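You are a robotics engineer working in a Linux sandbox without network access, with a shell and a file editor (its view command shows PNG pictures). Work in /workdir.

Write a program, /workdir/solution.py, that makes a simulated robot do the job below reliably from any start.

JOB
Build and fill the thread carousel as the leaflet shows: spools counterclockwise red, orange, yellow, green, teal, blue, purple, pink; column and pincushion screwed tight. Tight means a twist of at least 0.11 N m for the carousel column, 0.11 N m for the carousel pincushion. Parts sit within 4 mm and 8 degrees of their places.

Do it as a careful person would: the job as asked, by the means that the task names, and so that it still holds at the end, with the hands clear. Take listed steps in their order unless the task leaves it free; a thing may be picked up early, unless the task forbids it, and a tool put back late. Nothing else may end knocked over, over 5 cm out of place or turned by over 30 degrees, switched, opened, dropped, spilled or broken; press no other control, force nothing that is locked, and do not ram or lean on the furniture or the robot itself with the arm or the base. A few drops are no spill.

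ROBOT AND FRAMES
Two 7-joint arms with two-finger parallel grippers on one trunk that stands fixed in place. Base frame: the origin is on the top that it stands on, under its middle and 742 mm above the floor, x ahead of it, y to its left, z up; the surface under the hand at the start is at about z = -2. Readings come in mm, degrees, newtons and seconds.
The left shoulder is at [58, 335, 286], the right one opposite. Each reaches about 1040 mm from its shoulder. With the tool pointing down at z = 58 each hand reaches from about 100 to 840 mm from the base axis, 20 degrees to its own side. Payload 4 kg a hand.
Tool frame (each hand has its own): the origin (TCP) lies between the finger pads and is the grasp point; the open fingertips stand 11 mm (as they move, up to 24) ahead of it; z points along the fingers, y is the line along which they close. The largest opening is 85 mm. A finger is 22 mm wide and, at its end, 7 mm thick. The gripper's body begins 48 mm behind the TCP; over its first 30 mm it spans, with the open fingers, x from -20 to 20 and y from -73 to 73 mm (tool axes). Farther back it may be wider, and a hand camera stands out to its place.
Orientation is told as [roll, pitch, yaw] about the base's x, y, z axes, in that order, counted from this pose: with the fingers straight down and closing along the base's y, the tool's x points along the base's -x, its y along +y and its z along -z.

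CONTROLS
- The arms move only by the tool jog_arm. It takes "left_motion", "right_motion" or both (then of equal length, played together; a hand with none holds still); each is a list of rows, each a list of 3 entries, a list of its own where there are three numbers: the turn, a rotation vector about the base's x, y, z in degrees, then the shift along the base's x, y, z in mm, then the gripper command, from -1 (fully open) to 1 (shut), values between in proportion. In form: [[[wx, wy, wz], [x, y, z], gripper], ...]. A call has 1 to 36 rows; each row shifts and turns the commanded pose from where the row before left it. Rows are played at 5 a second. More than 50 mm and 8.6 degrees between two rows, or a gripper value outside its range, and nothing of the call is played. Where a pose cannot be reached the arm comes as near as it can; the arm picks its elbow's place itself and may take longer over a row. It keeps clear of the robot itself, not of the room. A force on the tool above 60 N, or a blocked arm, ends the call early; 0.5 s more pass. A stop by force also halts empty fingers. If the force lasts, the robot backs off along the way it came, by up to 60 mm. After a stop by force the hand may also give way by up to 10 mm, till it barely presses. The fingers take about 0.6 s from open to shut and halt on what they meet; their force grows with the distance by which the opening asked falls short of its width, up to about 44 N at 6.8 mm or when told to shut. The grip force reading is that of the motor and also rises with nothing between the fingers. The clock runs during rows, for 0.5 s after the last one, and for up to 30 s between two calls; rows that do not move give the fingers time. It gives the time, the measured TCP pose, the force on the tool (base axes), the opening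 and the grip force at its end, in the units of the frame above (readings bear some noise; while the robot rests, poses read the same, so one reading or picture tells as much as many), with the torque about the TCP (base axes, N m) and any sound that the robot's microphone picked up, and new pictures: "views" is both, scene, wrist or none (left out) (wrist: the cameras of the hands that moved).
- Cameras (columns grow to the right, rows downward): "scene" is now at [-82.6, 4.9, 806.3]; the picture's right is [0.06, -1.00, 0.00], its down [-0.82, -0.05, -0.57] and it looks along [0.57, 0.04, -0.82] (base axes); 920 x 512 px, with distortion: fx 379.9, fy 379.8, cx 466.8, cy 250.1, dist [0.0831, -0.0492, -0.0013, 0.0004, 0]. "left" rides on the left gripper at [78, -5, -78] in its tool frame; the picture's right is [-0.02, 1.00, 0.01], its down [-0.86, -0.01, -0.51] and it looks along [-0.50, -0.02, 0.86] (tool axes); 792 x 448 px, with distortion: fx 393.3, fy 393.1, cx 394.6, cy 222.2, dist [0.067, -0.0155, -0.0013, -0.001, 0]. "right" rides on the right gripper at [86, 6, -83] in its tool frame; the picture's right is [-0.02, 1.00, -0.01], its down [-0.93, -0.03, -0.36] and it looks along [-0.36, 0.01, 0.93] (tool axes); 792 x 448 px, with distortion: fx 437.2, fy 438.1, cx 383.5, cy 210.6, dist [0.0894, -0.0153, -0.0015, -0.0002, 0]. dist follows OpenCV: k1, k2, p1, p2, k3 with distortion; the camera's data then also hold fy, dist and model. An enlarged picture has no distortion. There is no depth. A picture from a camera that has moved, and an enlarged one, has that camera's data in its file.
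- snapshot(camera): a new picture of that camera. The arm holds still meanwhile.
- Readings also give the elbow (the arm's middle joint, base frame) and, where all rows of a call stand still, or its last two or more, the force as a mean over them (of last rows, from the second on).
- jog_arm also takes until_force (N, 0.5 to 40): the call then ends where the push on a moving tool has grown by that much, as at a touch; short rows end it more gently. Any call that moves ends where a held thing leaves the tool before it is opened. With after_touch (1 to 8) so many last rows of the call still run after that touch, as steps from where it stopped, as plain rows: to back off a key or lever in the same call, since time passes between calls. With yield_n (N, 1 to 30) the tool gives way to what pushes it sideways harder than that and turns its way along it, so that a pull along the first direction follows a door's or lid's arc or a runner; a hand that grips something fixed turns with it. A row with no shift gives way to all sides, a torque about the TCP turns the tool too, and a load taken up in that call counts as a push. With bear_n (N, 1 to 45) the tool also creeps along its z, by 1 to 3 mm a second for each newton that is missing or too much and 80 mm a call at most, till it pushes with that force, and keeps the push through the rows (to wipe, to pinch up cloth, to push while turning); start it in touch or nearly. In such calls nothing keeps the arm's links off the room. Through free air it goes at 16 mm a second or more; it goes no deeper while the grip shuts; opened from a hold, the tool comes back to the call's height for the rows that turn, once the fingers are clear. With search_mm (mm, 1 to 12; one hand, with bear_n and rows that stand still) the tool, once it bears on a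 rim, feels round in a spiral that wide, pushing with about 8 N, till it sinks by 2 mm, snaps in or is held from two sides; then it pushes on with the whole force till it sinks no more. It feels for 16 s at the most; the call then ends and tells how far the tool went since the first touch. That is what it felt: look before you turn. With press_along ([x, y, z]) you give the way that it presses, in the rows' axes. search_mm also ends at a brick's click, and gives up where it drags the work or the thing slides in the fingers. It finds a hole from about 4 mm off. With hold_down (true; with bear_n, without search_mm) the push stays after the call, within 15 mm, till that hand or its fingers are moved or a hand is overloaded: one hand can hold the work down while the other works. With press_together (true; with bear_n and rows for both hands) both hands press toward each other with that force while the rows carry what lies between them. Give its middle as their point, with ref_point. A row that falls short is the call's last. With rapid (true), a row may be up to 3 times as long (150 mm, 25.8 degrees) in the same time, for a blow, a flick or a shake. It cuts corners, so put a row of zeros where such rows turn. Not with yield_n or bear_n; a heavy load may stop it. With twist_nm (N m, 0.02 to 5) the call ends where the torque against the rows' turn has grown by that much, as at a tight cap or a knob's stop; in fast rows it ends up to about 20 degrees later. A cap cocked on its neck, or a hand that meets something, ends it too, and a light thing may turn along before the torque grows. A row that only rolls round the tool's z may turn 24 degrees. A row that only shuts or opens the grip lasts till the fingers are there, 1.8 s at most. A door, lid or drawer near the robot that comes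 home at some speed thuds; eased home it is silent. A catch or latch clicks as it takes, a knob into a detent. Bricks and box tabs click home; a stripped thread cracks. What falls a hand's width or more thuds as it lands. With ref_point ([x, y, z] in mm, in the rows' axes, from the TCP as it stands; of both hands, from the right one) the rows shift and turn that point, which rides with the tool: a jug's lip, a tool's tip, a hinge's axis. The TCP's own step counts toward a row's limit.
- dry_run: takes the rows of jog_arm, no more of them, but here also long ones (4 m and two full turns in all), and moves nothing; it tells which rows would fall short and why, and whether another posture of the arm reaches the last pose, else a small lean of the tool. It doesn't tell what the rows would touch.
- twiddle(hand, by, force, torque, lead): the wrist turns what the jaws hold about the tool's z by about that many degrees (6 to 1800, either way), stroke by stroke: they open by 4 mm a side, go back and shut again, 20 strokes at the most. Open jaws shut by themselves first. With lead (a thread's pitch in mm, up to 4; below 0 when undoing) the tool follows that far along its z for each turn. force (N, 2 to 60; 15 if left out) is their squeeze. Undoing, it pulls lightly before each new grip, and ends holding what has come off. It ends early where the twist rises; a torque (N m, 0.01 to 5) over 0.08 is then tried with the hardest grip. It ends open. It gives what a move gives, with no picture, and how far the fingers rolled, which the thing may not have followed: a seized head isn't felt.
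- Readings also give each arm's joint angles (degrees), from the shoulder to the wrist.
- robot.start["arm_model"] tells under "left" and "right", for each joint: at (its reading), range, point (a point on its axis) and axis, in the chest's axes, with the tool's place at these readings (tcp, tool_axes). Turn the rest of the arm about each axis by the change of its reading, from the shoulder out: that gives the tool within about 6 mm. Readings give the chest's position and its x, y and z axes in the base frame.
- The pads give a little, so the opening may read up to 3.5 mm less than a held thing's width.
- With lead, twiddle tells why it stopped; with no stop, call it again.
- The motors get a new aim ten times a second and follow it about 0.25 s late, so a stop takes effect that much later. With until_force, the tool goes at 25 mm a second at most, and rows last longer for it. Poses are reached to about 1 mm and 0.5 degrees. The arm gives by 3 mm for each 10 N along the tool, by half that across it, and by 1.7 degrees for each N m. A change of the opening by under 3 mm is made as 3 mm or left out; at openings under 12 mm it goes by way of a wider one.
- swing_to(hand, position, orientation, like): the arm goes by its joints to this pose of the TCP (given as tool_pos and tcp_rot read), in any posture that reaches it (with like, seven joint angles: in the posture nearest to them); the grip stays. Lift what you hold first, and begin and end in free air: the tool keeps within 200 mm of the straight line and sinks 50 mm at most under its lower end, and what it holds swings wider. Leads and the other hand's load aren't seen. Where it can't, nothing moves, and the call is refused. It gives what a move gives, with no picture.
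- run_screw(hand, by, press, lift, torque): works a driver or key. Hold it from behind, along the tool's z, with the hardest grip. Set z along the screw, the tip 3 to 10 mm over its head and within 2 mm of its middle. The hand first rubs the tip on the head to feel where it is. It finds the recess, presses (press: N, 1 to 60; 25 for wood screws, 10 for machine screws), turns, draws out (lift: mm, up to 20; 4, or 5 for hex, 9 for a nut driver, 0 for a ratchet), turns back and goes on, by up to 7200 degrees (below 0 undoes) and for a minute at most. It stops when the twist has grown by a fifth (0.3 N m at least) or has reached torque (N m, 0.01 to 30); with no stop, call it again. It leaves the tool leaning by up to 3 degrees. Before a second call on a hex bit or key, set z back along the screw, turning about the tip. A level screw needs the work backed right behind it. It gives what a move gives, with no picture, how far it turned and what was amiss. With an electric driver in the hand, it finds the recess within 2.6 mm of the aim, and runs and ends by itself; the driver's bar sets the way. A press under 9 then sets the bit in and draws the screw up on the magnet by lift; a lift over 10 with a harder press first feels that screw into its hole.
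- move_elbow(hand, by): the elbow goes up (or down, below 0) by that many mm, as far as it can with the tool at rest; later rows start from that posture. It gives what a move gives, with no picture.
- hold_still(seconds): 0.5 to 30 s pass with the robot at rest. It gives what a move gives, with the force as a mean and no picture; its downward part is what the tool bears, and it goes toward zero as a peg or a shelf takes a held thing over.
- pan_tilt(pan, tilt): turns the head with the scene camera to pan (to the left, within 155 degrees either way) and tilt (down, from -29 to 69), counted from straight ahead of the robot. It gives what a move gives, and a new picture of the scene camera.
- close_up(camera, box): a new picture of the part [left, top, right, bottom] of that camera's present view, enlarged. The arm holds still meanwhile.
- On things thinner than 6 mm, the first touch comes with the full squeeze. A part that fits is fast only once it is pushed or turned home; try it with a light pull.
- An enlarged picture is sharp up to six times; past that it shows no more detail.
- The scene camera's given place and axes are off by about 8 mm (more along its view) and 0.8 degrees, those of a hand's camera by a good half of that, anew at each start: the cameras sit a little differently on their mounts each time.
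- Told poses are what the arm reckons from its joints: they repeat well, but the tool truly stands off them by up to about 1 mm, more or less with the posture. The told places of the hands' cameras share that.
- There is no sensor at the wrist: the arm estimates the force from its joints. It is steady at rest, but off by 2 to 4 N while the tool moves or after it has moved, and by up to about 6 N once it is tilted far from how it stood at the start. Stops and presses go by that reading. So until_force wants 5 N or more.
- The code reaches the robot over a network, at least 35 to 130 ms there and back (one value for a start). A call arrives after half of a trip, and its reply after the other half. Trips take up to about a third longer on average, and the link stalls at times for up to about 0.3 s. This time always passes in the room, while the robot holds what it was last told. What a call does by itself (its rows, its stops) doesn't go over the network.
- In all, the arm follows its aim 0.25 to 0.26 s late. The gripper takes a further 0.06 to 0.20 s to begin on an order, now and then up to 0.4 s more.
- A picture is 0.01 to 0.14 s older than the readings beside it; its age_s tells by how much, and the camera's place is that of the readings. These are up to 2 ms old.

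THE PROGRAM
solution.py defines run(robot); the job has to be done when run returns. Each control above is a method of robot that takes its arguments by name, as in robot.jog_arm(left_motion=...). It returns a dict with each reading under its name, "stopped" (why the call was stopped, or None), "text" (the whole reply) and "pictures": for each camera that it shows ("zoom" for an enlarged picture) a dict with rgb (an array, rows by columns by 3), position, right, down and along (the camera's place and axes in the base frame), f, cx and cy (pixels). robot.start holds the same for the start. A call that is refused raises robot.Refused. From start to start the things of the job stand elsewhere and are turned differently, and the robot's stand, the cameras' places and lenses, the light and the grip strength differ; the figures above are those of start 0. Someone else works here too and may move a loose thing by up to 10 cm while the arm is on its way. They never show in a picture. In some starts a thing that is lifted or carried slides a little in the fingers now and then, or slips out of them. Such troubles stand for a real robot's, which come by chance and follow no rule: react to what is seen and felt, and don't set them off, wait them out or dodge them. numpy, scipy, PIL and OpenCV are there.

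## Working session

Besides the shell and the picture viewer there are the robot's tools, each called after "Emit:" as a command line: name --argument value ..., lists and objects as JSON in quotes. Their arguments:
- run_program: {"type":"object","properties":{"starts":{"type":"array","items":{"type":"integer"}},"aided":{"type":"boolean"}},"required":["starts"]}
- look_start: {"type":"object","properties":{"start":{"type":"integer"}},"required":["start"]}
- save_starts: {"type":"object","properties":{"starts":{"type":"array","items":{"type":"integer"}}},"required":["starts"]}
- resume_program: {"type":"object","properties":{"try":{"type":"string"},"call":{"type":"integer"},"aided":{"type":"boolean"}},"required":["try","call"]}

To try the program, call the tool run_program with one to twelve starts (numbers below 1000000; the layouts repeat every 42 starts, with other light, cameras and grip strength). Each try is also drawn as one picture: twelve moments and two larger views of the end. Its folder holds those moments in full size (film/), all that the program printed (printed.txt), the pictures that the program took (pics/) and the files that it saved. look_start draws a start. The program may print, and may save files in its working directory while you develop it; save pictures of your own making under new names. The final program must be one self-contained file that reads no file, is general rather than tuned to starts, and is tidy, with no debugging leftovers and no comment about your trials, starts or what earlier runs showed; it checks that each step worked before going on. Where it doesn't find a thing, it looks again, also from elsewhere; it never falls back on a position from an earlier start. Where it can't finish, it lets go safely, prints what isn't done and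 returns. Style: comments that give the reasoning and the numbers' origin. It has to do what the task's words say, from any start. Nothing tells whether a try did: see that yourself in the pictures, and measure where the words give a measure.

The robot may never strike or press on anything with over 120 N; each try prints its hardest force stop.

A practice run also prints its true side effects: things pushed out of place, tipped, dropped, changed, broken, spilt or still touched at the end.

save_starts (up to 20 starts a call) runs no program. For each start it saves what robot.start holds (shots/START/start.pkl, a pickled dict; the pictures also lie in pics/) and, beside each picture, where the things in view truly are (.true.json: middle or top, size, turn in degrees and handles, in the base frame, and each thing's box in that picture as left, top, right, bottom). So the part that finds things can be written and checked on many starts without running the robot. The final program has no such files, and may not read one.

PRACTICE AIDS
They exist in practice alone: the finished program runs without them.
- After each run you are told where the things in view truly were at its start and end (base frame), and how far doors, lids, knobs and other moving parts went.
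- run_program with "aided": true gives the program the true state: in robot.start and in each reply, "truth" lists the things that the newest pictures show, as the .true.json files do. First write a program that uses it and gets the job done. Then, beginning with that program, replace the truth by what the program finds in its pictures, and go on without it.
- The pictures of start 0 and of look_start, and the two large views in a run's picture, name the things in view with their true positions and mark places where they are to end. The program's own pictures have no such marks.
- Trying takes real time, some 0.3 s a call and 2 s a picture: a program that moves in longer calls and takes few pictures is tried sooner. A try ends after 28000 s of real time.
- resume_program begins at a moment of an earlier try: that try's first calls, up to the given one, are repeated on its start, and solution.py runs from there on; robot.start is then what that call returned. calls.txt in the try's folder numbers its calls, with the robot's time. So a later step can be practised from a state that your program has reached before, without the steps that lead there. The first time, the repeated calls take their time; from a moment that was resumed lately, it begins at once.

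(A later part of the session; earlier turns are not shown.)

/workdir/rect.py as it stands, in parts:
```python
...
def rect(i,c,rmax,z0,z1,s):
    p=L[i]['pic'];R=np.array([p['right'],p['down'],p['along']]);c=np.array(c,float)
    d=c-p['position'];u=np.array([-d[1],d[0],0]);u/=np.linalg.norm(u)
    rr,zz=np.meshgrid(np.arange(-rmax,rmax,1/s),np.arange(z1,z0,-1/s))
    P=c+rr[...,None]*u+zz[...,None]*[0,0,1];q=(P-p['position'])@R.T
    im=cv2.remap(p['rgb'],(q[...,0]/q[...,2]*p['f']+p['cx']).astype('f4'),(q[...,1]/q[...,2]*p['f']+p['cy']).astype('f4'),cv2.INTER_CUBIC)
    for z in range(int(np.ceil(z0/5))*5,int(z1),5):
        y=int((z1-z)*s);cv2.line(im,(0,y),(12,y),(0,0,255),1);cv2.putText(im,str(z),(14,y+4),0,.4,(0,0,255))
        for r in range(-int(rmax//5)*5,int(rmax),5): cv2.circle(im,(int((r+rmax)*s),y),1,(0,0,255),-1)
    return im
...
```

View /workdir/pics/m.png

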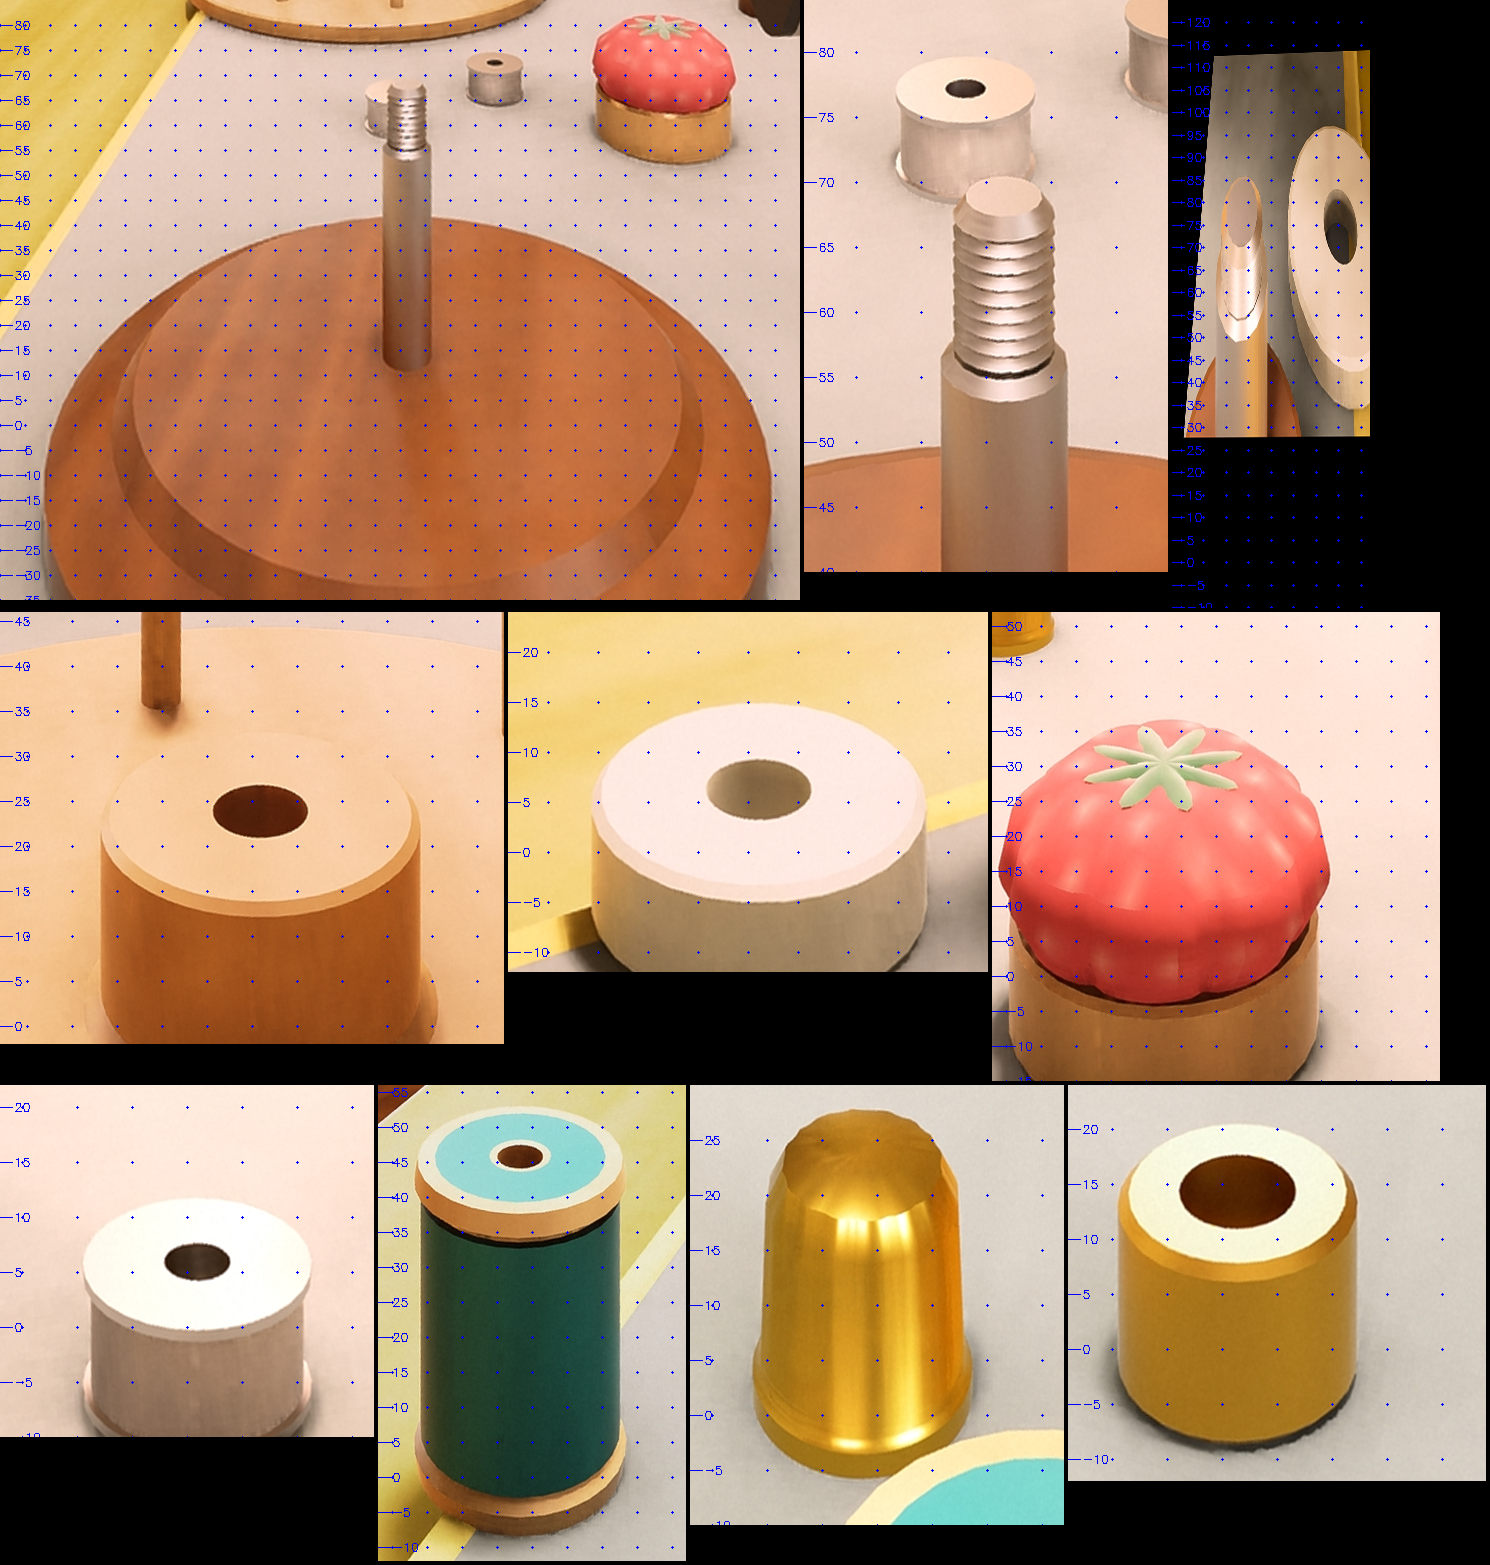

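```bash
cd /workdir; cat > src/00_head.py <<'E'
"""Builds and fills the thread carousel."""
import itertools

import cv2
import numpy as np
from scipy.optimize import least_squares, linear_sum_assignment
from scipy.spatial.transform import Rotation

E
cat > src/10_geometry.py <<'E'

# ---------------------------------------------------------------- geometry

UP = np.array([0.0, 0.0, 1.0])


def norm(v):
    return np.linalg.norm(v, axis=-1)


def unit(v):
    v = np.asarray(v, float)
    return v / np.maximum(norm(v), 1e-12)[..., None]


def level(degrees):
    """The level direction with this bearing."""
    a = np.radians(degrees)
    return np.stack([np.cos(a), np.sin(a), np.zeros_like(a)], -1)


def bearing(v):
    return np.degrees(np.arctan2(v[1], v[0]))


def wrap(degrees):
    return (degrees + 180.0) % 360.0 - 180.0


def turn(rotvec):
    """The rotation matrix of a rotation vector in degrees."""
    return cv2.Rodrigues(np.radians(np.asarray(rotvec, float)))[0]


def rotvec_of(matrix):
    return Rotation.from_matrix(matrix).as_rotvec(degrees=True)


def angle(a, b):
    return np.degrees(np.arccos(np.clip(unit(a) @ unit(b), -1.0, 1.0)))


def swing(a, b):
    """The rotation vector of the least turn that takes direction a to b."""
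    axis = np.cross(a, b)
    if norm(axis) < 1e-9:
        axis = np.cross(a, [0.6, 0.8, 0.0])
    return unit(axis) * angle(a, b)


class Pose:
    """A frame: its origin p, and its axes as the columns of R."""

    def __init__(self, p=(0.0, 0.0, 0.0), R=np.eye(3)):
        self.p = np.array(p, float)
        self.R = R

    def __matmul__(self, other):
        return Pose(self.out(other.p), self.R @ other.R)

    def inverse(self):
        return Pose(-self.p @ self.R, self.R.T)

    def out(self, points):
        return np.asarray(points) @ self.R.T + self.p

    def into(self, points):
        return (np.asarray(points) - self.p) @ self.R

    def shifted(self, by):
        return Pose(self.p + by, self.R)

    def turned(self, rotvec, about):
        R = turn(rotvec)
        return Pose(about + R @ (self.p - about), R @ self.R)

    @property
    def axis(self):
        return self.R[:, 2]

    @property
    def tilt(self):
        return angle(self.axis, UP)

E
cat > src/20_shapes.py <<'E'

# ---------------------------------------------------------------- the parts

class Shape:
    """A part made of turned bodies, in its own frame (z up its axis, 0 at its foot).

    A profile lists (radius, height) from the foot's inside, outwards, up and in again.
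    A third number weighs how plainly that rim shows as a line (1 if left out).
    `pegs` are further bodies, each as (x, y, profile).
    """

    def __init__(self, name, profile, pegs=(), period=0, reversible=False):
        self.name, self.pegs, self.period, self.reversible = name, pegs, period, reversible
        rims, walls = [], []
        for x, y, points in [(0.0, 0.0, profile), *pegs]:
            rz = np.array([p[:2] for p in points], float)
            normals = unit(np.diff(rz, axis=0)[:, ::-1] * [1, -1])
            outward = unit(np.vstack([normals, [0, 0]]) + np.vstack([[0, 0], normals]))
            rims += [(x, y, *p[:2], (*p, 1.0)[2], *n) for p, n in zip(points, outward)]
            walls += [(x, y, *a, *b) for a, b in zip(rz, np.roll(rz, -1, 0))]
        self.rims, self.walls = np.array(rims), np.array(walls)
        self.profile = np.array([p[:2] for p in profile], float)
        self.radius, self.height = self.profile[:, 0].max(), self.rims[:, 3].max()
        self.middle = UP * self.height / 2
        self.reach = np.hypot(self.radius, self.height / 2)
        self.skin = self._skin(3.0 if self.radius < 30 else 5.0)

    def _skin(self, step):
        """Points all over the surface, for clearances."""
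        points = []
        for x, y, r0, z0, r1, z1 in self.walls:
            count = int(np.ceil(np.hypot(r1 - r0, z1 - z0) / step))
            for share in np.arange(count) / max(count, 1):
                r, z = r0 + share * (r1 - r0), z0 + share * (z1 - z0)
                around = np.linspace(0, 360, int(2 * np.pi * r / step) + 3, endpoint=False)
                points.append(level(around) * r + [x, y, z])
        return np.vstack(points)

    def hides(self, points, eye):
        """Which of the points (own frame) this shape hides from the eye: rays against cones."""
        x, y, r0, z0, r1, z1 = self.walls.T
        ray = eye - points
        px, py, pz = points[:, :1] - x, points[:, 1:2] - y, points[:, 2:]
        dz = np.where(np.abs(ray[:, 2:]) < 1e-3, 1e-3, ray[:, 2:])
        # At the share s of a wall's length, the ray is at the wall's height for t = t0 + s t1.
        t0, t1 = (z0 - pz) / dz, (z1 - z0) / dz
        ax, ay, bx, by = px + t0 * ray[:, :1], py + t0 * ray[:, 1:2], t1 * ray[:, :1], t1 * ray[:, 1:2]
        a = bx * bx + by * by - (r1 - r0) ** 2
        b = ax * bx + ay * by - r0 * (r1 - r0)
        square = b * b - a * (ax * ax + ay * ay - r0 * r0)
        root, a = np.sqrt(np.maximum(square, 0)), np.where(np.abs(a) < 1e-9, 1e-9, a)
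        hidden = False
        for s in ((-b + root) / a, (-b - root) / a):
            t = t0 + s * t1
            hidden = hidden | (square > 0) & (s >= 0) & (s <= 1) & (t > 0) & (t < 1)
        return hidden.any(1)

    def outline(self, eye, step):
        """The lines seen from the eye (own frame), as points, tangents and weights."""
        rims = self.rims[(self.rims[:, 4] > 0) & (self.rims[:, 2] > 0)]
        counts = np.maximum(6, 2 * np.pi * rims[:, 2] / step).astype(int)
        x, y, r, z, weight, nr, nz = np.repeat(rims, counts, 0).T
        out = level(np.concatenate([np.arange(n) * 360.0 / n for n in counts]))
        points = [out * r[:, None] + np.c_[x, y, z]]
        tangents = [out[:, [1, 0, 2]] * [-1, 1, 0]]
        normals = [out * nr[:, None] + UP * nz[:, None]]
        weights = [weight]
        # A wall shows as the two lines along which the sight grazes it.
        x, y, r0, z0, r1, z1 = self.walls[self.walls[:, 5] - self.walls[:, 3] > 1.5].T
        slope = (r1 - r0) / (z1 - z0)
        cosine = (r0 + slope * (eye[2] - z0)) / (np.hypot(eye[0] - x, eye[1] - y) + 1e-9)
        counts = np.where(np.abs(cosine) < 0.9, np.round((z1 - z0) * norm(unit(eye)[:2]) / step), 0)
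        i = np.repeat(np.arange(len(x)), counts.astype(int))
        rise = (np.arange(len(i)) - np.searchsorted(i, i) + 0.5) / counts[i] * (z1 - z0)[i]
        for side in (-1, 1):
            out = level(np.degrees(np.arctan2(eye[1] - y, eye[0] - x)[i] + side * np.arccos(cosine[i])))
            points.append(out * (r0[i] + slope[i] * rise)[:, None] + np.c_[x[i], y[i], z0[i] + rise])
            tangents.append(unit(out * slope[i, None] + UP))
            normals.append(out)
            weights.append(np.ones(len(i)))
        points, tangents, normals, weights = map(np.concatenate, (points, tangents, normals, weights))
        seen = ~self.hides(points + 0.05 * normals, eye)
        return points[seen], tangents[seen], weights[seen]

    def lowest(self, R):
        """The height of the lowest point over the origin, when turned by R."""
        x, y, r, z = self.rims[:, :4].T
        return np.min(np.c_[x, y, z] @ R[2] - r * np.hypot(R[2, 0], R[2, 1]))


def circle_of(profile, radius, bearings):
    return [(*(level(b) * radius)[:2], profile) for b in bearings]


def stud(top):
    """The end of a 10 mm spindle: 12 mm of M8 thread, both steps chamfered."""
    return [(5, top - 13, 0.5), (4, top - 12, 0.5), (3.9, top - 1.2, 0.5), (3, top), (0, top)]


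E
cat > src/22_dims.py <<'E'
BASE = Shape("base", [(0, 0), (70, 0, .5), (70, 6,.5), (66, 11,0), (58,13),(54, 20), (5, 20,.3), *stud(75)])
RING = Shape("bearing ring", [(5.25, 0, .3), (16.4, 0, .5), (16.4, 11), (15.4, 12, .3), (5.25, 12)], reversible=True)
LARGE = Shape("large turntable", [(5.25, 0, .3), (90, 0, .5), (90, 7, .5), (89, 8), (20, 8, .3), (18, 10, 0), (18, 29), (17, 30, .5), (5.25, 30)],
              circle_of([(2.75, 8, .3), (2.75, 39, 0), (2, 40), (0, 40)], 68, range(0, 360, 45)), period=45)
SPOOL = Shape("spool", [(3.25, 0), (4.3, 0), (12.2, 0), (14.8, 0), (14.8, 3), (14.2, 3.5), (14.2, 40.5), (14.8, 41), (14.8, 44), (12.2, 44), (4.3, 44), (3.25, 44)], reversible=True)
COLUMN = Shape("column", [(4, 0), (12, 0, .5), (12, 22, 0), (11, 24, .3), (12, 26, 0), (12, 49), (11, 50), (5, 50, .3), *stud(104)])
SMALL = Shape("small turntable", [(5.25, 0, .3), (60, 0, .5), (60, 5, .5), (59, 6), (18, 6, .3), (16, 8, 0), (16, 27), (15, 28, .5), (5.25, 28)],
              circle_of([(2.5, 6, .3), (2.5, 21, 0), (1.8, 22), (0, 22)], 44, (0, 120, 240)) + circle_of([(6, 6, .3), (6, 18, .5), (4.5, 20), (0, 20)], 44, (60, 180, 300)), period=120)
BOBBIN = Shape("bobbin", [(3, 0), (10.2, 0), (10.2, 1,.5), (9.5, 1,.5), (9.5, 11,.5), (10.2, 11,.5), (10.2, 12), (3, 12)], reversible=True)
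THIMBLE = Shape("thimble", [(8, 0), (9.5, 0), (9.5, 2, .5), (9, 3, 0), (8.4, 17, 0), (7, 21, .5), (0, 22)])
COLLAR = Shape("collar", [(5.25, 0), (10.6, 0), (10.6, 13), (9.6, 14), (5.25, 14)], reversible=True)
CUSHION = Shape("pincushion", [(4, 0), (22, 0), (22, 16), (20, 16), (23, 24, 0), (23, 30, 0), (20,37,0),(13, 42, 0), (0, 43)])
E
cat > src/30_vision.py <<'E'

# ---------------------------------------------------------------- seeing

class Picture:
    """An enlarged picture: a plain pinhole view from the pose `eye` (right, down, along)."""

    def __init__(self, data, error=Pose()):
        self.rgb = data["rgb"]
        self.f, self.centre = data["f"], np.array([data["cx"], data["cy"]])
        self.size = np.array(self.rgb.shape[1::-1])
        self.told = camera_pose(data)
        self.eye = self.told @ error
        self.covered = np.zeros(self.rgb.shape[:2], np.uint8)
        self._tones, self._strokes = {}, {}

    def project(self, points):
        q = self.eye.into(points)
        return q[..., :2] / np.maximum(q[..., 2:], 1.0) * self.f + self.centre

    def ray(self, pixels):
        q = (np.asarray(pixels) - self.centre) / self.f
        return q @ self.eye.R[:, :2].T + self.eye.axis

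    def on_level(self, pixels, z):
        ray = self.ray(pixels)
        return self.eye.p + ray * (z - self.eye.p[2]) / ray[..., 2:]

    def scale(self, point):
        """Pixels to the millimetre at that point."""
        return self.f / max(self.eye.into(point)[2], 1.0)

    def shows(self, pixels):
        inside = ((pixels > 3) & (pixels < self.size - 4)).all(-1)
        u, v = np.clip(pixels, 0, self.size - 1).astype(int).T
        return inside & (self.covered[v, u] == 0)

    def cover(self, points):
        """Marks what lies behind a convex body with these corners as not to be used."""
        hull = cv2.convexHull(np.clip(self.project(points), -2e4, 2e4).astype(np.int32))
        cv2.fillConvexPoly(self.covered, hull, 1)

    def tones(self, shrink=1):
        """Log brightness, so that an edge counts the same in the shade as in the light."""
        if shrink not in self._tones:
            smooth = cv2.GaussianBlur(self.rgb.astype(np.float32), (0, 0), 0.5 * shrink + 0.3)
            self._tones[shrink] = np.log(smooth + 30.0)
        return self._tones[shrink]

    def strokes(self, shrink):
        """Edge directions as doubled angles, of length 1 on a clear edge, on a coarser grid."""
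        if shrink not in self._strokes:
            tones = self.tones(shrink)[::shrink, ::shrink]
            gx, gy = (cv2.Scharr(tones, -1, *d) / 32 for d in ((1, 0), (0, 1)))
            field = np.dstack([(gx * gx - gy * gy).mean(2), 2 * (gx * gy).mean(2)])
            field /= (gx * gx + gy * gy).mean(2)[..., None] + FAINT ** 2
            field[self.covered[::shrink, ::shrink] > 0] = 0
            self._strokes[shrink] = field
        return self._strokes[shrink]


def camera_pose(data):
    axes = np.array([data["right"], data["down"], data["along"]]).T
    return Pose(data["position"], Rotation.from_matrix(axes).as_matrix())


FAINT = 0.015  # slope of log brightness per pixel that just stands out from the grain


def trace(picture, shape, pose, spacing, others=()):
    """The shape's lines in the picture: own points, pixels, normals and weights."""
    step = spacing / picture.scale(pose.out(shape.middle))
    own, tangents, weights = shape.outline(pose.into(picture.eye.p), step)
    points = pose.out(own)
    pixels = picture.project(points)
    along = picture.project(pose.out(own + 0.01 * step * tangents)) - pixels
    seen = picture.shows(pixels)
    for other, at in others:
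        if in_line(picture.eye.p, pose.out(shape.middle), shape.reach, at.out(other.middle), other.reach):
            seen[seen] = ~other.hides(at.into(points[seen]), at.into(picture.eye.p))
    weights = weights * np.minimum(norm(along) / (0.01 * spacing), 1.0)
    return own[seen], pixels[seen], unit(along[seen, ::-1] * [1, -1]), weights[seen]


def in_line(eye, far, far_size, near, near_size):
    """Whether a ball at `near` can hide some of a ball at `far`."""
    sight = unit(far - eye)
    depth = (near - eye) @ sight
    return (0 < depth < norm(far - eye) + far_size + near_size
            and norm(near - eye - depth * sight) < far_size + near_size)


def edges_across(picture, pixels, normals, span):
    """Up to five edges on each normal within `span` pixels: their offsets and how sure (0..1)."""
    shrink = max(1, int(span / 10))
    offsets = np.arange(-int(span / shrink) - 2, int(span / shrink) + 3) * shrink
    tangents = normals[:, ::-1] * [1, -1]
    line = pixels[:, None] + offsets[:, None] * normals[:, None]
    left, mid, right = (
        cv2.remap(picture.tones(shrink), (line + k * shrink * tangents[:, None]).astype(np.float32),
                  None, cv2.INTER_LINEAR, borderMode=cv2.BORDER_REPLICATE) for k in (-1.5, 0, 1.5))
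    mean = (left + mid + right) / 3
    across = (((mean[:, 2:] - mean[:, :-2]) / 2) ** 2).mean(2)
    along = (((right - left)[:, 1:-1] / 3) ** 2).mean(2)
    slope = np.sqrt(across)
    a, b, c = slope[:, :-2], slope[:, 1:-1], slope[:, 2:]
    sure = (across / (across + 8 * along + FAINT ** 2))[:, 1:-1] ** 2 * ((b > a) & (b >= c))
    where = offsets[2:-2] + shrink * np.clip((c - a) / (2 * (2 * b - a - c) + 1e-9), -0.5, 0.5)
    best = np.argsort(-sure / (1 + np.abs(where) / span), 1)[:, :5]
    return np.take_along_axis(where, best, 1), np.take_along_axis(sure, best, 1)


class Fit:
    """A pose found in pictures. `score` is the share of the shape's lines that lie on edges,
    `length` how much line was in view (mm), and `matches` holds, for each picture, the
    matched points with their normals, their places along these, and their weights."""

    def __init__(self, shape, pose, score=0.0, length=0.0, matches=()):
        self.shape, self.pose, self.score, self.length, self.matches = shape, pose, score, length, matches


def refine(pictures, shape, pose, slack=2.0, tilt=20.0, height=20.0, others=(), prior=None):
    """Draws the shape's lines onto the edges of the pictures, from up to `slack` mm away.

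    `tilt` (degrees) and `height` (mm) tell how far the pose is expected to differ in these
    from `prior`, which is the starting pose unless given.
    """
    prior = prior or pose
    stiffness = np.diag(1 / np.array([tilt, tilt, 30.0, 30.0, 30.0, height]) ** 2)
    finest = max(picture.scale(pose.out(shape.middle)) for picture in pictures)
    rounds = max(2, int(np.log2(max(slack * finest, 1.0))) + 1)
    for blur in np.geomspace(slack, 1.0 / finest, rounds).tolist() + [1.0 / finest]:
        middle = pose.out(shape.middle)
        found = []
        for picture in pictures:
            scale = picture.scale(middle)
            spacing = np.clip(scale * shape.reach / 30, 3.0, 8.0)
            own, pixels, normals, weights = trace(picture, shape, pose, spacing, others)
            if len(own) < 12:
                continue
            width = max(blur * scale, 1.0)
            points = pose.out(own)
            q = picture.eye.into(points)
            pull = np.c_[normals, -(normals * q[:, :2]).sum(1) / q[:, 2]] * picture.f / q[:, 2:]
            pull = pull @ picture.eye.R.T
            jacobian = np.c_[np.radians(np.cross(points - middle, pull)), pull]
            found.append((jacobian, *edges_across(picture, pixels, normals, 2.5 * width), weights,
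                          np.full(len(own), width), weights * spacing / scale,
                          own, normals, (pixels * normals).sum(1)))
        if not found:
            return Fit(shape, pose)
        jacobian, offsets, sure, weights, widths, lengths, own, normals, places = map(np.concatenate, zip(*found))
        drift = np.r_[swing(prior.axis, pose.axis), middle - prior.out(shape.middle)]
        step = np.zeros(6)
        for narrowing in (1.0, 1.0, 0.85, 0.85, 0.7, 0.7):
            width = np.maximum(widths * narrowing, 1.0)
            near = sure * np.exp(-0.5 * ((offsets - (jacobian @ step)[:, None]) / width[:, None]) ** 2)
            aim = (near * offsets).sum(1) / (near.sum(1) + 1e-9)
            trust = weights * near.max(1)
            # Neighbouring points share their errors, so a point counts as a tenth of a measurement.
            weighted = jacobian.T * (0.1 * trust / width ** 2)
            step = np.linalg.solve(weighted @ jacobian + stiffness, weighted @ aim - stiffness @ drift)
        if not shape.period:
            step[:3] -= pose.axis * (step[:3] @ pose.axis)
        pose = pose.turned(step[:3], middle).shifted(step[3:])
    return Fit(shape, pose, trust.sum() / weights.sum(), lengths.sum(), (own, normals, places + aim, trust))


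def sweep(picture, shape, pose, span, grain, others=()):
    """Slides the shape's lines over the picture by up to `span` mm, in steps of about
    `grain` mm. Gives the map of their agreement with its edges, and its step in pixels."""
    scale = picture.scale(pose.out(shape.middle))
    shrink = max(1, int(round(scale * grain)))
    reach = int(span * scale / shrink) + 1
    _, pixels, normals, weights = trace(picture, shape, pose, 1.5 * shrink, others)
    if len(pixels) < 12:
        return np.zeros((1, 1)), shrink
    cells = np.round(pixels / shrink).astype(int)
    low, high = cells.min(0), cells.max(0) + 1
    stencil = np.zeros((*(high - low)[::-1], 2), np.float32)
    nx, ny = normals.T
    np.add.at(stencil, tuple((cells - low).T[::-1]), np.c_[nx * nx - ny * ny, 2 * nx * ny] * weights[:, None])
    field = cv2.copyMakeBorder(picture.strokes(shrink), *[reach + 1] * 4, cv2.BORDER_CONSTANT)
    window = field[low[1] + 1:high[1] + 2 * reach + 1, low[0] + 1:high[0] + 2 * reach + 1]
    return cv2.matchTemplate(window, stencil, cv2.TM_CCORR) / weights.sum(), shrink


def slide(picture, shape, pose, span, grain=1.0, others=()):
    """The best agreement of a sweep, and the pose, at the same height, that has it."""
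    agreement, shrink = sweep(picture, shape, pose, span, grain, others)
    _, best, _, cell = cv2.minMaxLoc(agreement)
    middle = pose.out(shape.middle)
    pixel = picture.project(middle) + (np.array(cell) - len(agreement) // 2) * shrink
    return best, pose.shifted(picture.on_level(pixel, middle[2]) - middle)

E
cat > dev.py <<'E'
import glob,pickle,time,sys
import numpy as np
np.set_printoptions(precision=2,suppress=True,linewidth=170)
for _f in sorted(glob.glob('/workdir/src/[0-8]*.py')):
    exec(compile(open(_f).read(),_f,'exec'))
def draw(pic,items,up=1,im=None,col=(0,255,0)):
    if im is None: im=cv2.resize(pic.rgb,None,fx=up,fy=up,interpolation=cv2.INTER_CUBIC)
    for sh,pose in items:
        o,px,n,w=trace(pic,sh,pose,6/up)
        for u in px: cv2.circle(im,tuple(np.round(((u+.5)*up-.5)*16).astype(int).tolist()),12,col,-1,cv2.LINE_AA,4)
    return im
def crop(pic,im,sh,pose,size=380,k=1.15):
    up=im.shape[0]/pic.rgb.shape[0]
    m=pose.out(sh.middle);c=(pic.project(m)+.5)*up;r=sh.reach*pic.scale(m)*up*k;s=size/2/r
    if s<.8: im=cv2.GaussianBlur(im,(0,0),.35/s)
    return cv2.warpAffine(im,np.array([[s,0,size/2-c[0]*s],[0,s,size/2-c[1]*s]]),(size,size),flags=cv2.INTER_CUBIC)
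def label(im,t):
    im=np.ascontiguousarray(im)
    for k,l in enumerate(t.split('\n')):
        cv2.putText(im,l,(3,13+14*k),0,.42,(0,0,0),3);cv2.putText(im,l,(3,13+14*k),0,.42,(255,255,255),1)
    return im
def sheet(ims,cols,out='/workdir/pics/m.png'):
    h=max(i.shape[0] for i in ims);w=max(i.shape[1] for i in ims)
    M=np.zeros((h*((len(ims)+cols-1)//cols),w*cols,3),np.uint8)
    for k,i in enumerate(ims): M[k//cols*h:k//cols*h+i.shape[0],k%cols*w:k%cols*w+i.shape[1]]=i
    cv2.imwrite(out,M[...,::-1])
E
cat > t1.py <<'E'
exec(open('dev.py').read())
L=pickle.load(open('data/geo0.pkl','rb'))+pickle.load(open('data/geo1.pkl','rb'))
S=dict(base=BASE,large=LARGE,column=COLUMN,ring=RING,cushion=CUSHION,bobbin=BOBBIN,spool=SPOOL,thimble=THIMBLE,collar=COLLAR,small=SMALL)
ims=[];out={}
for i,l in enumerate(L):
    if l['name'] not in S: continue
    sh=S[l['name']];pic=Picture(l['pic']);t=time.time()
    best=max((slide(pic,sh,Pose([*l['c'][:2],5],turn(UP*y)),25,1.0 if sh.radius<30 else 2) for y in range(0,max(sh.period,1),4)),key=lambda a:a[0])
    t1=time.time()
    f=refine([pic],sh,best[1],slack=1.5,tilt=1)
    out[i]=f.pose.p,f.pose.R
    print(i,l['name'],'%.2f %.2f'%(best[0],f.score),f.pose.p,'%.1f'%f.pose.tilt,'%.1f'%bearing(f.pose.R[:,0]),'%.2f %.2f'%(t1-t,time.time()-t1))
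    if i in(0,4,16,23,32,35,44,50,56,62,68,67): ims.append(crop(pic,draw(pic,[(sh,f.pose)],2),sh,f.pose,500,1.02)[::-1,::-1])
sheet(ims,3)
pickle.dump(out,open('data/init.pkl','wb'))
E
python3 t1.py
```

```text
0 base 0.54 0.50 [447.59  -3.03  -1.61] 0.8 0.0 0.03 0.02
1 base 0.68 0.44 [447.54  -8.63  -3.42] 0.2 -0.0 0.01 0.01
2 base 0.62 0.50 [447.69  -5.53  -1.78] 0.8 0.0 0.01 0.01
3 base 0.60 0.50 [445.07  -5.46  -1.9 ] 1.0 0.0 0.01 0.01
4 base 0.71 0.41 [445.23  -1.02  -3.06] 0.2 0.0 0.01 0.01
5 base 0.77 0.57 [444.85  -9.55  -1.15] 0.7 0.0 0.01 0.01
12 large 0.63 0.53 [ 448.2  -319.74   -2.4 ] 0.1 36.1 0.04 0.01
13 large 0.64 0.29 [ 448.41 -320.2    -1.82] 1.2 35.2 0.04 0.02
14 large 0.60 0.51 [ 449.69 -323.3    -2.14] 0.1 36.0 0.04 0.01
15 large 0.62 0.51 [ 445.78 -324.47   -2.61] 0.2 35.9 0.04 0.01
16 large 0.68 0.20 [ 446.76 -326.96   -0.29] 0.7 36.2 0.04 0.01
17 large 0.72 0.57 [ 446.26 -326.98   -1.22] 0.1 35.9 0.04 0.01
22 column 0.65 0.54 [ 623.49 -266.77    2.33] 0.2 -0.0 0.01 0.01
23 column 0.64 0.46 [ 625.66 -268.78    2.54] 0.4 -0.0 0.01 0.01
24 column 0.49 0.48 [ 627.28 -271.61    9.19] 0.7 0.0 0.01 0.01
25 column 0.55 0.51 [ 634.1  -263.48   11.07] 0.5 -0.0 0.01 0.01
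26 column 0.67 0.47 [ 628.67 -260.27    2.62] 0.6 0.0 0.01 0.01
27 column 0.55 0.43 [ 628.47 -258.66    8.5 ] 0.8 -0.0 0.01 0.01
28 ring 0.89 0.65 [ 652.79 -302.21    3.6 ] 0.2 0.0 0.01 0.02
29 ring 0.67 0.45 [ 652.71 -302.71    1.56] 0.2 0.0 0.01 0.02
30 ring 0.92 0.67 [ 656.97 -306.62    4.35] 0.4 -0.0 0.01 0.02
31 ring 0.94 0.68 [ 651.33 -312.35    3.81] 0.1 -0.0 0.01 0.02
32 ring 0.87 0.64 [ 649.5  -312.42    2.1 ] 0.1 0.0 0.01 0.02
33 ring 0.83 0.61 [ 647.91 -309.44    1.82] 0.1 0.0 0.01 0.02
34 cushion 0.74 0.44 [ 543.5  -142.04   -1.33] 0.3 0.0 0.01 0.01
35 cushion 0.80 0.32 [ 541.8  -141.56   -2.19] 0.5 -0.0 0.01 0.01
36 cushion 0.83 0.55 [ 540.58 -147.02    0.89] 0.6 0.0 0.01 0.01
37 cushion 0.72 0.29 [ 544.43 -143.24    2.71] 0.0 0.0 0.01 0.01
38 cushion 0.79 0.43 [ 542.55 -144.58   -0.56] 0.2 0.0 0.01 0.01
39 cushion 0.88 0.56 [ 542.74 -141.23    0.58] 0.3 -0.0 0.01 0.01
40 bobbin 0.89 0.70 [ 490.87 -175.87    1.81] 0.3 0.0 0.01 0.02
41 bobbin 0.72 0.50 [ 490.48 -179.3    -0.82] 0.4 0.0 0.01 0.02
42 bobbin 0.80 0.67 [ 494.19 -180.86    1.99] 0.6 -0.0 0.01 0.02
43 bobbin 0.80 0.62 [ 489.1  -184.06    2.38] 0.5 0.0 0.01 0.02
44 bobbin 0.74 0.58 [ 489.11 -180.07   -0.91] 0.6 0.0 0.01 0.02
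45 bobbin 0.94 0.81 [ 489.09 -184.9     5.13] 0.2 -0.0 0.01 0.02
46 spool 0.88 0.49 [628.41  32.91   6.31] 0.1 -0.0 0.01 0.02
47 spool 0.82 0.50 [628.37  35.26   5.74] 0.2 0.0 0.01 0.02
48 spool 0.91 0.53 [628.09  36.74   3.82] 0.0 0.0 0.01 0.02
49 spool 0.95 0.58 [623.41  35.44   3.93] 0.4 -0.0 0.01 0.02
50 spool 0.88 0.49 [624.31  32.64   5.64] 0.4 -0.0 0.01 0.02
51 spool 0.92 0.51 [624.03  31.24   3.44] 0.2 0.0 0.01 0.02
52 thimble 0.86 0.56 [610.79 -38.8   12.64] 0.5 -0.0 0.01 0.01
53 thimble 0.81 0.42 [610.93 -42.05   5.52] 0.1 -0.0 0.01 0.01
54 thimble 0.94 0.54 [611.97 -38.52  14.88] 0.4 -0.0 0.01 0.01
55 thimble 0.81 0.56 [614.05 -41.52  13.31] 0.4 -0.0 0.01 0.01
56 thimble 0.83 0.41 [613.76 -40.89   7.96] 0.5 0.0 0.01 0.01
57 thimble 0.81 0.55 [606.94 -43.29  14.77] 0.2 0.0 0.01 0.01
58 collar 0.87 0.70 [372.56 139.87  11.01] 0.7 -0.0 0.01 0.02
59 collar 0.83 0.57 [372.27 135.03  10.32] 0.4 0.0 0.01 0.02
60 collar 0.95 0.63 [372.49 137.74  10.53] 0.8 0.0 0.01 0.02
61 collar 0.84 0.66 [370.73 139.46  10.44] 1.1 -0.0 0.01 0.02
62 collar 0.79 0.59 [368.66 139.43   8.77] 0.2 0.0 0.01 0.02
63 collar 0.87 0.70 [368.99 138.18  10.75] 1.0 -0.0 0.01 0.02
64 small 0.59 0.28 [382.56 298.22   1.92] 0.6 37.8 0.06 0.01
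65 small 0.65 0.33 [382.36 295.75   2.78] 0.4 38.1 0.06 0.01
66 small 0.62 0.38 [381.38 301.28   1.6 ] 0.4 38.1 0.06 0.02
67 small 0.76 0.45 [385.34 302.33   2.33] 0.3 38.2 0.06 0.01
68 small 0.61 0.29 [385.87 301.75   6.14] 0.2 38.1 0.06 0.02
69 small 0.74 0.46 [385.44 299.9    1.65] 0.2 38.2 0.06 0.02
70 base 0.79 0.66 [448.42  -4.99   0.89] 1.1 -0.0 0.01 0.01
71 base 0.67 0.41 [447.72   0.57   5.03] 1.6 0.0 0.01 0.01
72 base 0.80 0.59 [448.24  -2.88   0.98] 0.6 0.0 0.01 0.01
73 base 0.73 0.56 [443.81  -3.24   1.23] 0.3 0.0 0.01 0.01
74 base 0.75 0.46 [444.92 -10.55   1.53] 0.1 -0.0 0.01 0.01
75 base 0.58 0.44 [444.71  -7.78   1.59] 0.7 -0.0 0.01 0.01
```

View /workdir/pics/m.png

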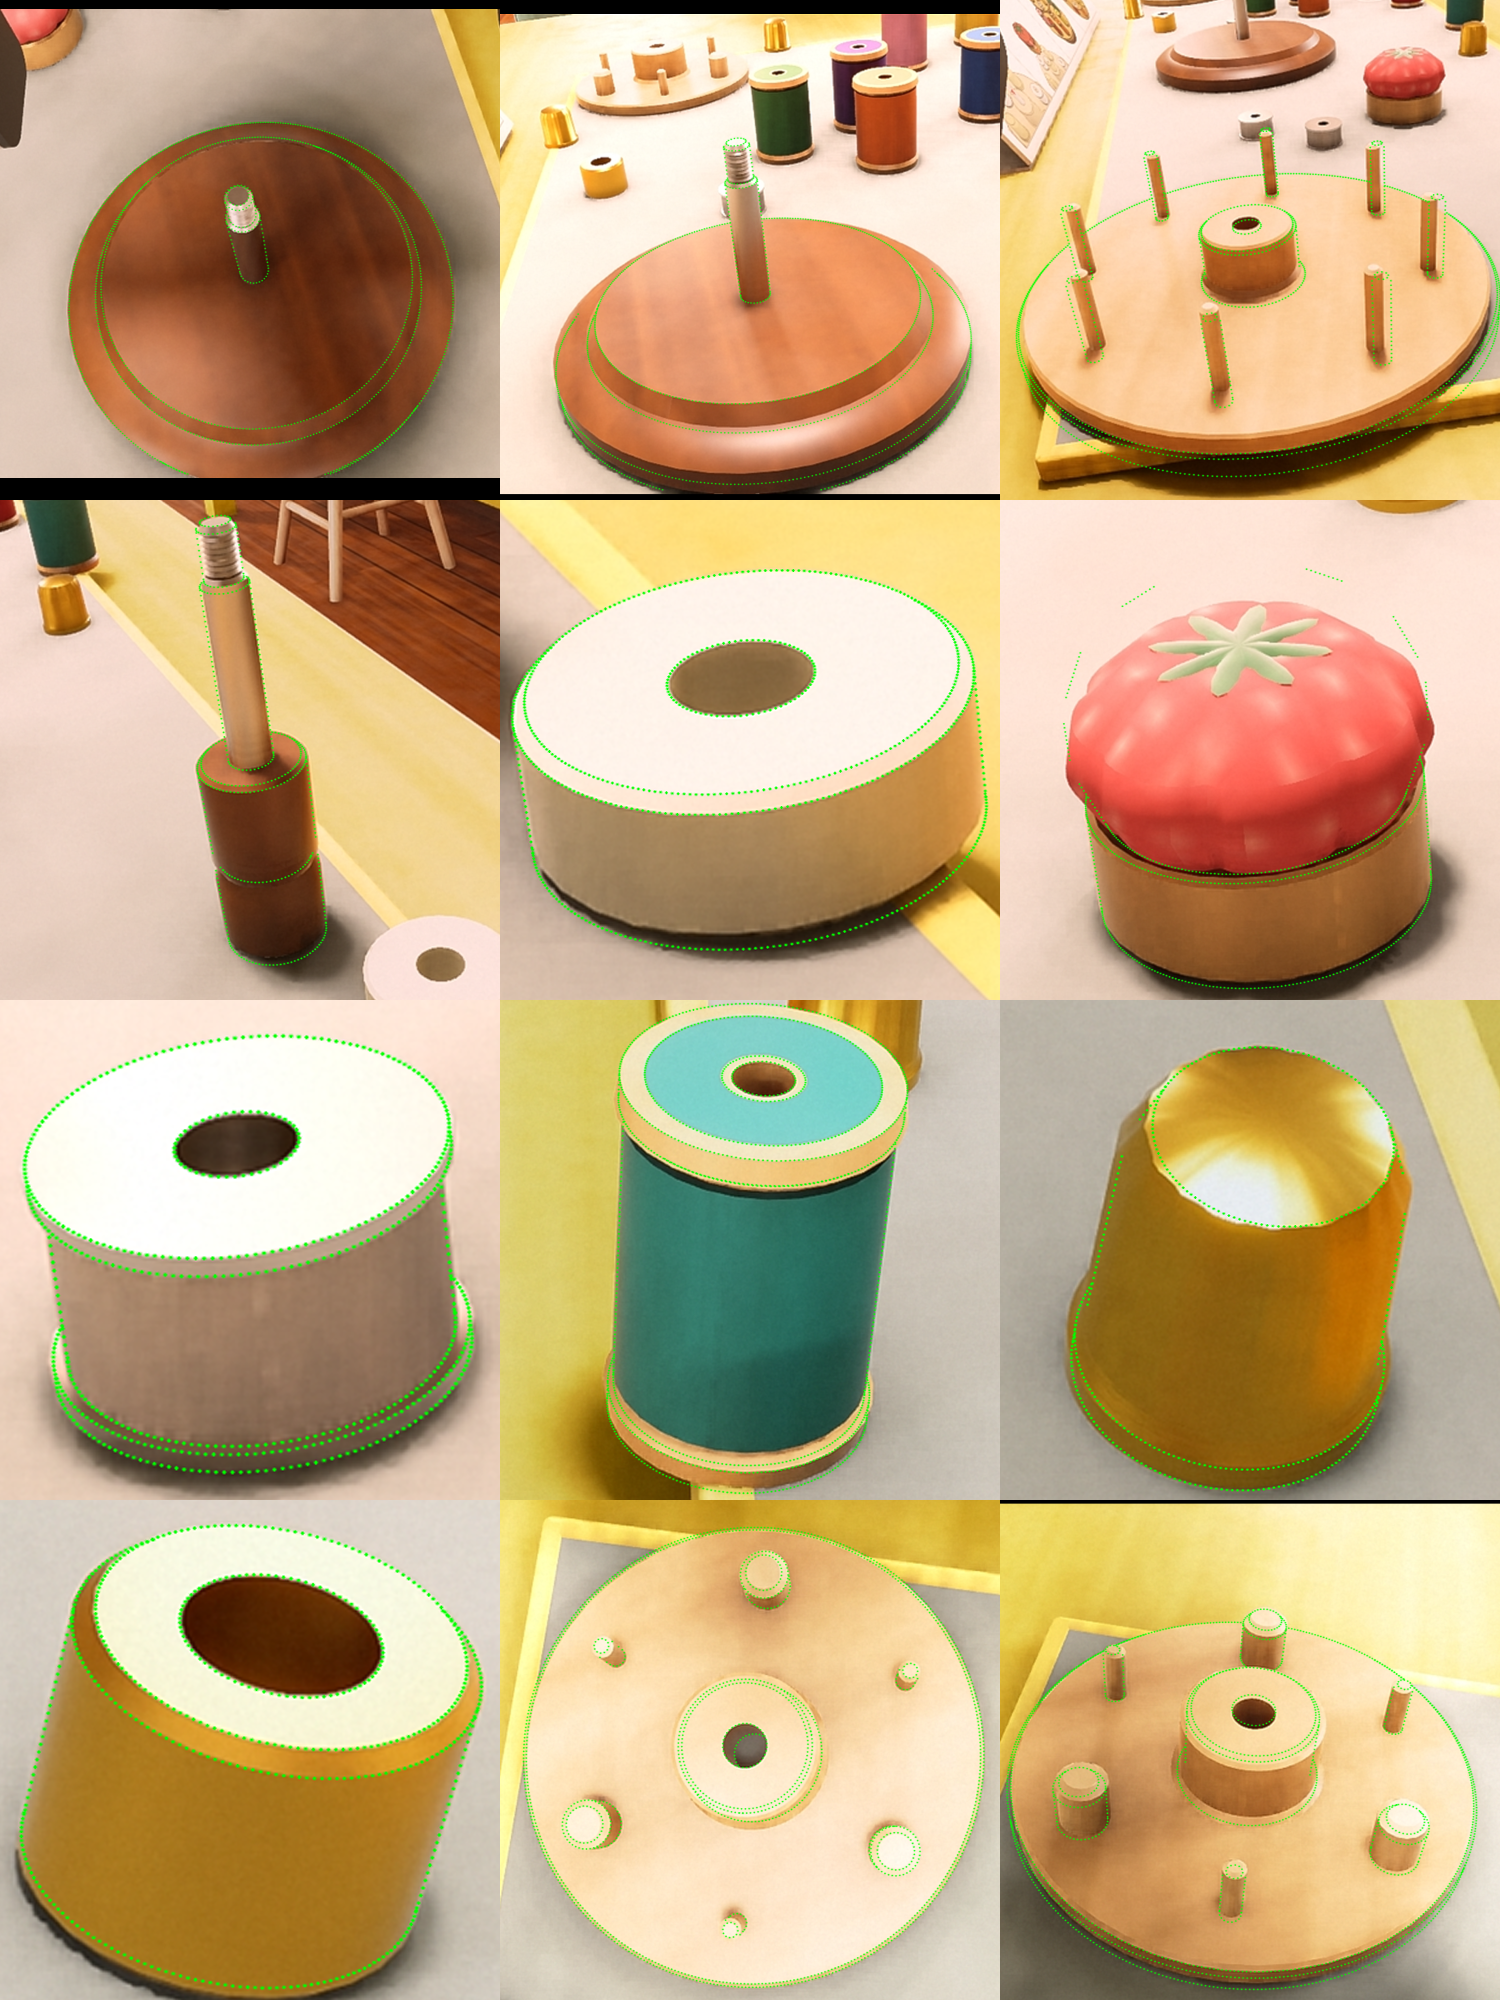

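```bash
cd /workdir; cat > t2.py <<'E'
exec(open('dev.py').read())
L=pickle.load(open('data/geo0.pkl','rb'))+pickle.load(open('data/geo1.pkl','rb'))
init=pickle.load(open('data/init.pkl','rb'))
def disc(rs,z): return Shape('d',[(0,z-.01)]+[(r,z) for r in rs]+[(0,z)])
D=dict(base=disc([53.7],20),large=disc([5.25],30),hub=disc([5.25],30),ring=disc([5.2],12),bobbin=disc([10.2,2.95],12),spool=disc([12.2,4.3],44),collar=disc([9.6,5.25],14),small=disc([5.3],28),spindle=disc([3],75))
obs={'left':[],'right':[]}
for i,l in enumerate(L):
    n=l['name']
    if n not in D: continue
    pic=Picture(l['pic']);sh=D[n]
    if i in init: p=Pose(*init[i]);p=slide(pic,sh,p,3,.3)[1]
    else: p=slide(pic,sh,Pose([*l['c'][:2],-1.5]),8,.3)[1]
    f=refine([pic],sh,p,slack=.5,tilt=.3)
    obs[l['hand']].append(('large' if n=='hub' else n,pic,pic.project(f.pose.out(UP*sh.height)),f.score,i))
E={}
for h,o in obs.items():
  o=[x for x in o if x[3]>.55]
  for usef in(1,0):
    names=sorted({x[0] for x in o})
    x0=np.r_[np.zeros(7),np.concatenate([[x[1].on_level(x[2],5+D[n].height) for x in o if x[0]==n][0] for n in names])]
    def res(x):
        e=Pose(x[:3],turn(x[3:6]));r=[]
        for n,pic,u,s,i in o:
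            q=(pic.told@e).into(x[7+3*names.index(n):][:3])
            r.append(q[:2]*(1+usef*x[6]/100)-(u-pic.centre)/pic.f*q[2])
        return np.concatenate(r)
    s=least_squares(res,x0,loss='soft_l1',f_scale=.2)
    print(h,s.x[:7],'rms',np.sqrt((s.fun**2).mean()),{n:s.x[7+3*k:][:3] for k,n in enumerate(names)})
    E[h]=s.x[:6]
  print(' '.join('%d%s'%(x[4],r) for x,r in zip(o,s.fun.reshape(-1,2))))
pickle.dump(E,open('data/err6.pkl','wb'))
E
python3 t2.py
```

```text
left [ 1.91 -2.19  2.1  -0.11  0.07 -0.03 -3.05] rms 0.14099915173121896 {'base': array([446.54,  -5.  ,  24.93]), 'collar': array([369.73, 135.73,  20.83]), 'small': array([383.77, 299.64,  32.63]), 'spool': array([626.03,  34.14,  49.34])}
left [ 2.44 -3.35 -2.1  -0.47 -0.07  0.04 36.48] rms 0.1460584257949184 {'base': array([446.78,  -4.28,  24.99]), 'collar': array([369.96, 136.34,  20.5 ]), 'small': array([383.94, 300.18,  32.21]), 'spool': array([626.01,  34.12,  49.57])}
46[ 0.29 -0.24] 47[-0.17  0.02] 48[-0.03  0.03] 49[ 0.06 -0.11] 50[-0.36  0.26] 51[ 0.05 -0.02] 58[-0.02 -0.05] 59[-0.04 -0.17] 60[-0.02  0.08] 61[-0.26 -0.03] 62[-0.01  0.08] 63[-0.14  0.05] 64[0.17 0.04] 65[-0.04 -0.  ] 66[-0.03  0.07] 67[-0.05 -0.02] 68[ 0.11 -0.  ] 69[-0.01  0.02] 70[ 0.34 -0.15] 72[-0.08  0.41] 73[0.14 0.01] 74[ 0.13 -0.09]
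right [ -0.88   5.37  50.32   0.01   0.14   0.22 -27.2 ] rms 0.0895620024997594 {'base': array([446.26,  -4.43,  24.  ]), 'bobbin': array([ 489.91, -179.93,   16.88]), 'large': array([ 447.21, -322.16,   35.46]), 'ring': array([ 652.12, -307.31,   16.79]), 'spindle': array([446.06,  -4.24,  80.22])}
right [ -1.44   5.21 -20.63  -0.04   0.23   0.23 133.5 ] rms 0.10642744411287414 {'base': array([446.31,  -4.47,  24.3 ]), 'bobbin': array([ 489.9 , -179.92,   17.03]), 'large': array([ 447.19, -322.17,   35.37]), 'ring': array([ 652.09, -307.32,   16.99]), 'spindle': array([446.3 ,  -4.4 ,  81.09])}
1[-0.01 -0.02] 2[0.12 0.  ] 3[ 0.06 -0.01] 4[0.08 0.01] 5[-0.19  0.13] 8[ 0.04 -0.07] 9[-0.04  0.1 ] 10[ 0.14 -0.03] 12[ 0.06 -0.05] 13[-0.03  0.01] 14[-0.06 -0.05] 15[-0.18  0.04] 16[0.04 0.18] 17[ 0.04 -0.04] 18[ 0.07 -0.21] 19[-0.05 -0.1 ] 20[ 0.18 -0.03] 21[-0.06 -0.03] 28[0.05 0.18] 29[0.03 0.17] 30[-0.2  -0.07] 31[0.04 0.  ] 32[-0.14 -0.01] 33[ 0.18 -0.25] 40[-0.2   0.02] 41[0.21 0.07] 42[-0.08  0.16] 43[-0.04 -0.08] 44[-0.   -0.09] 45[-0.09  0.08]
```

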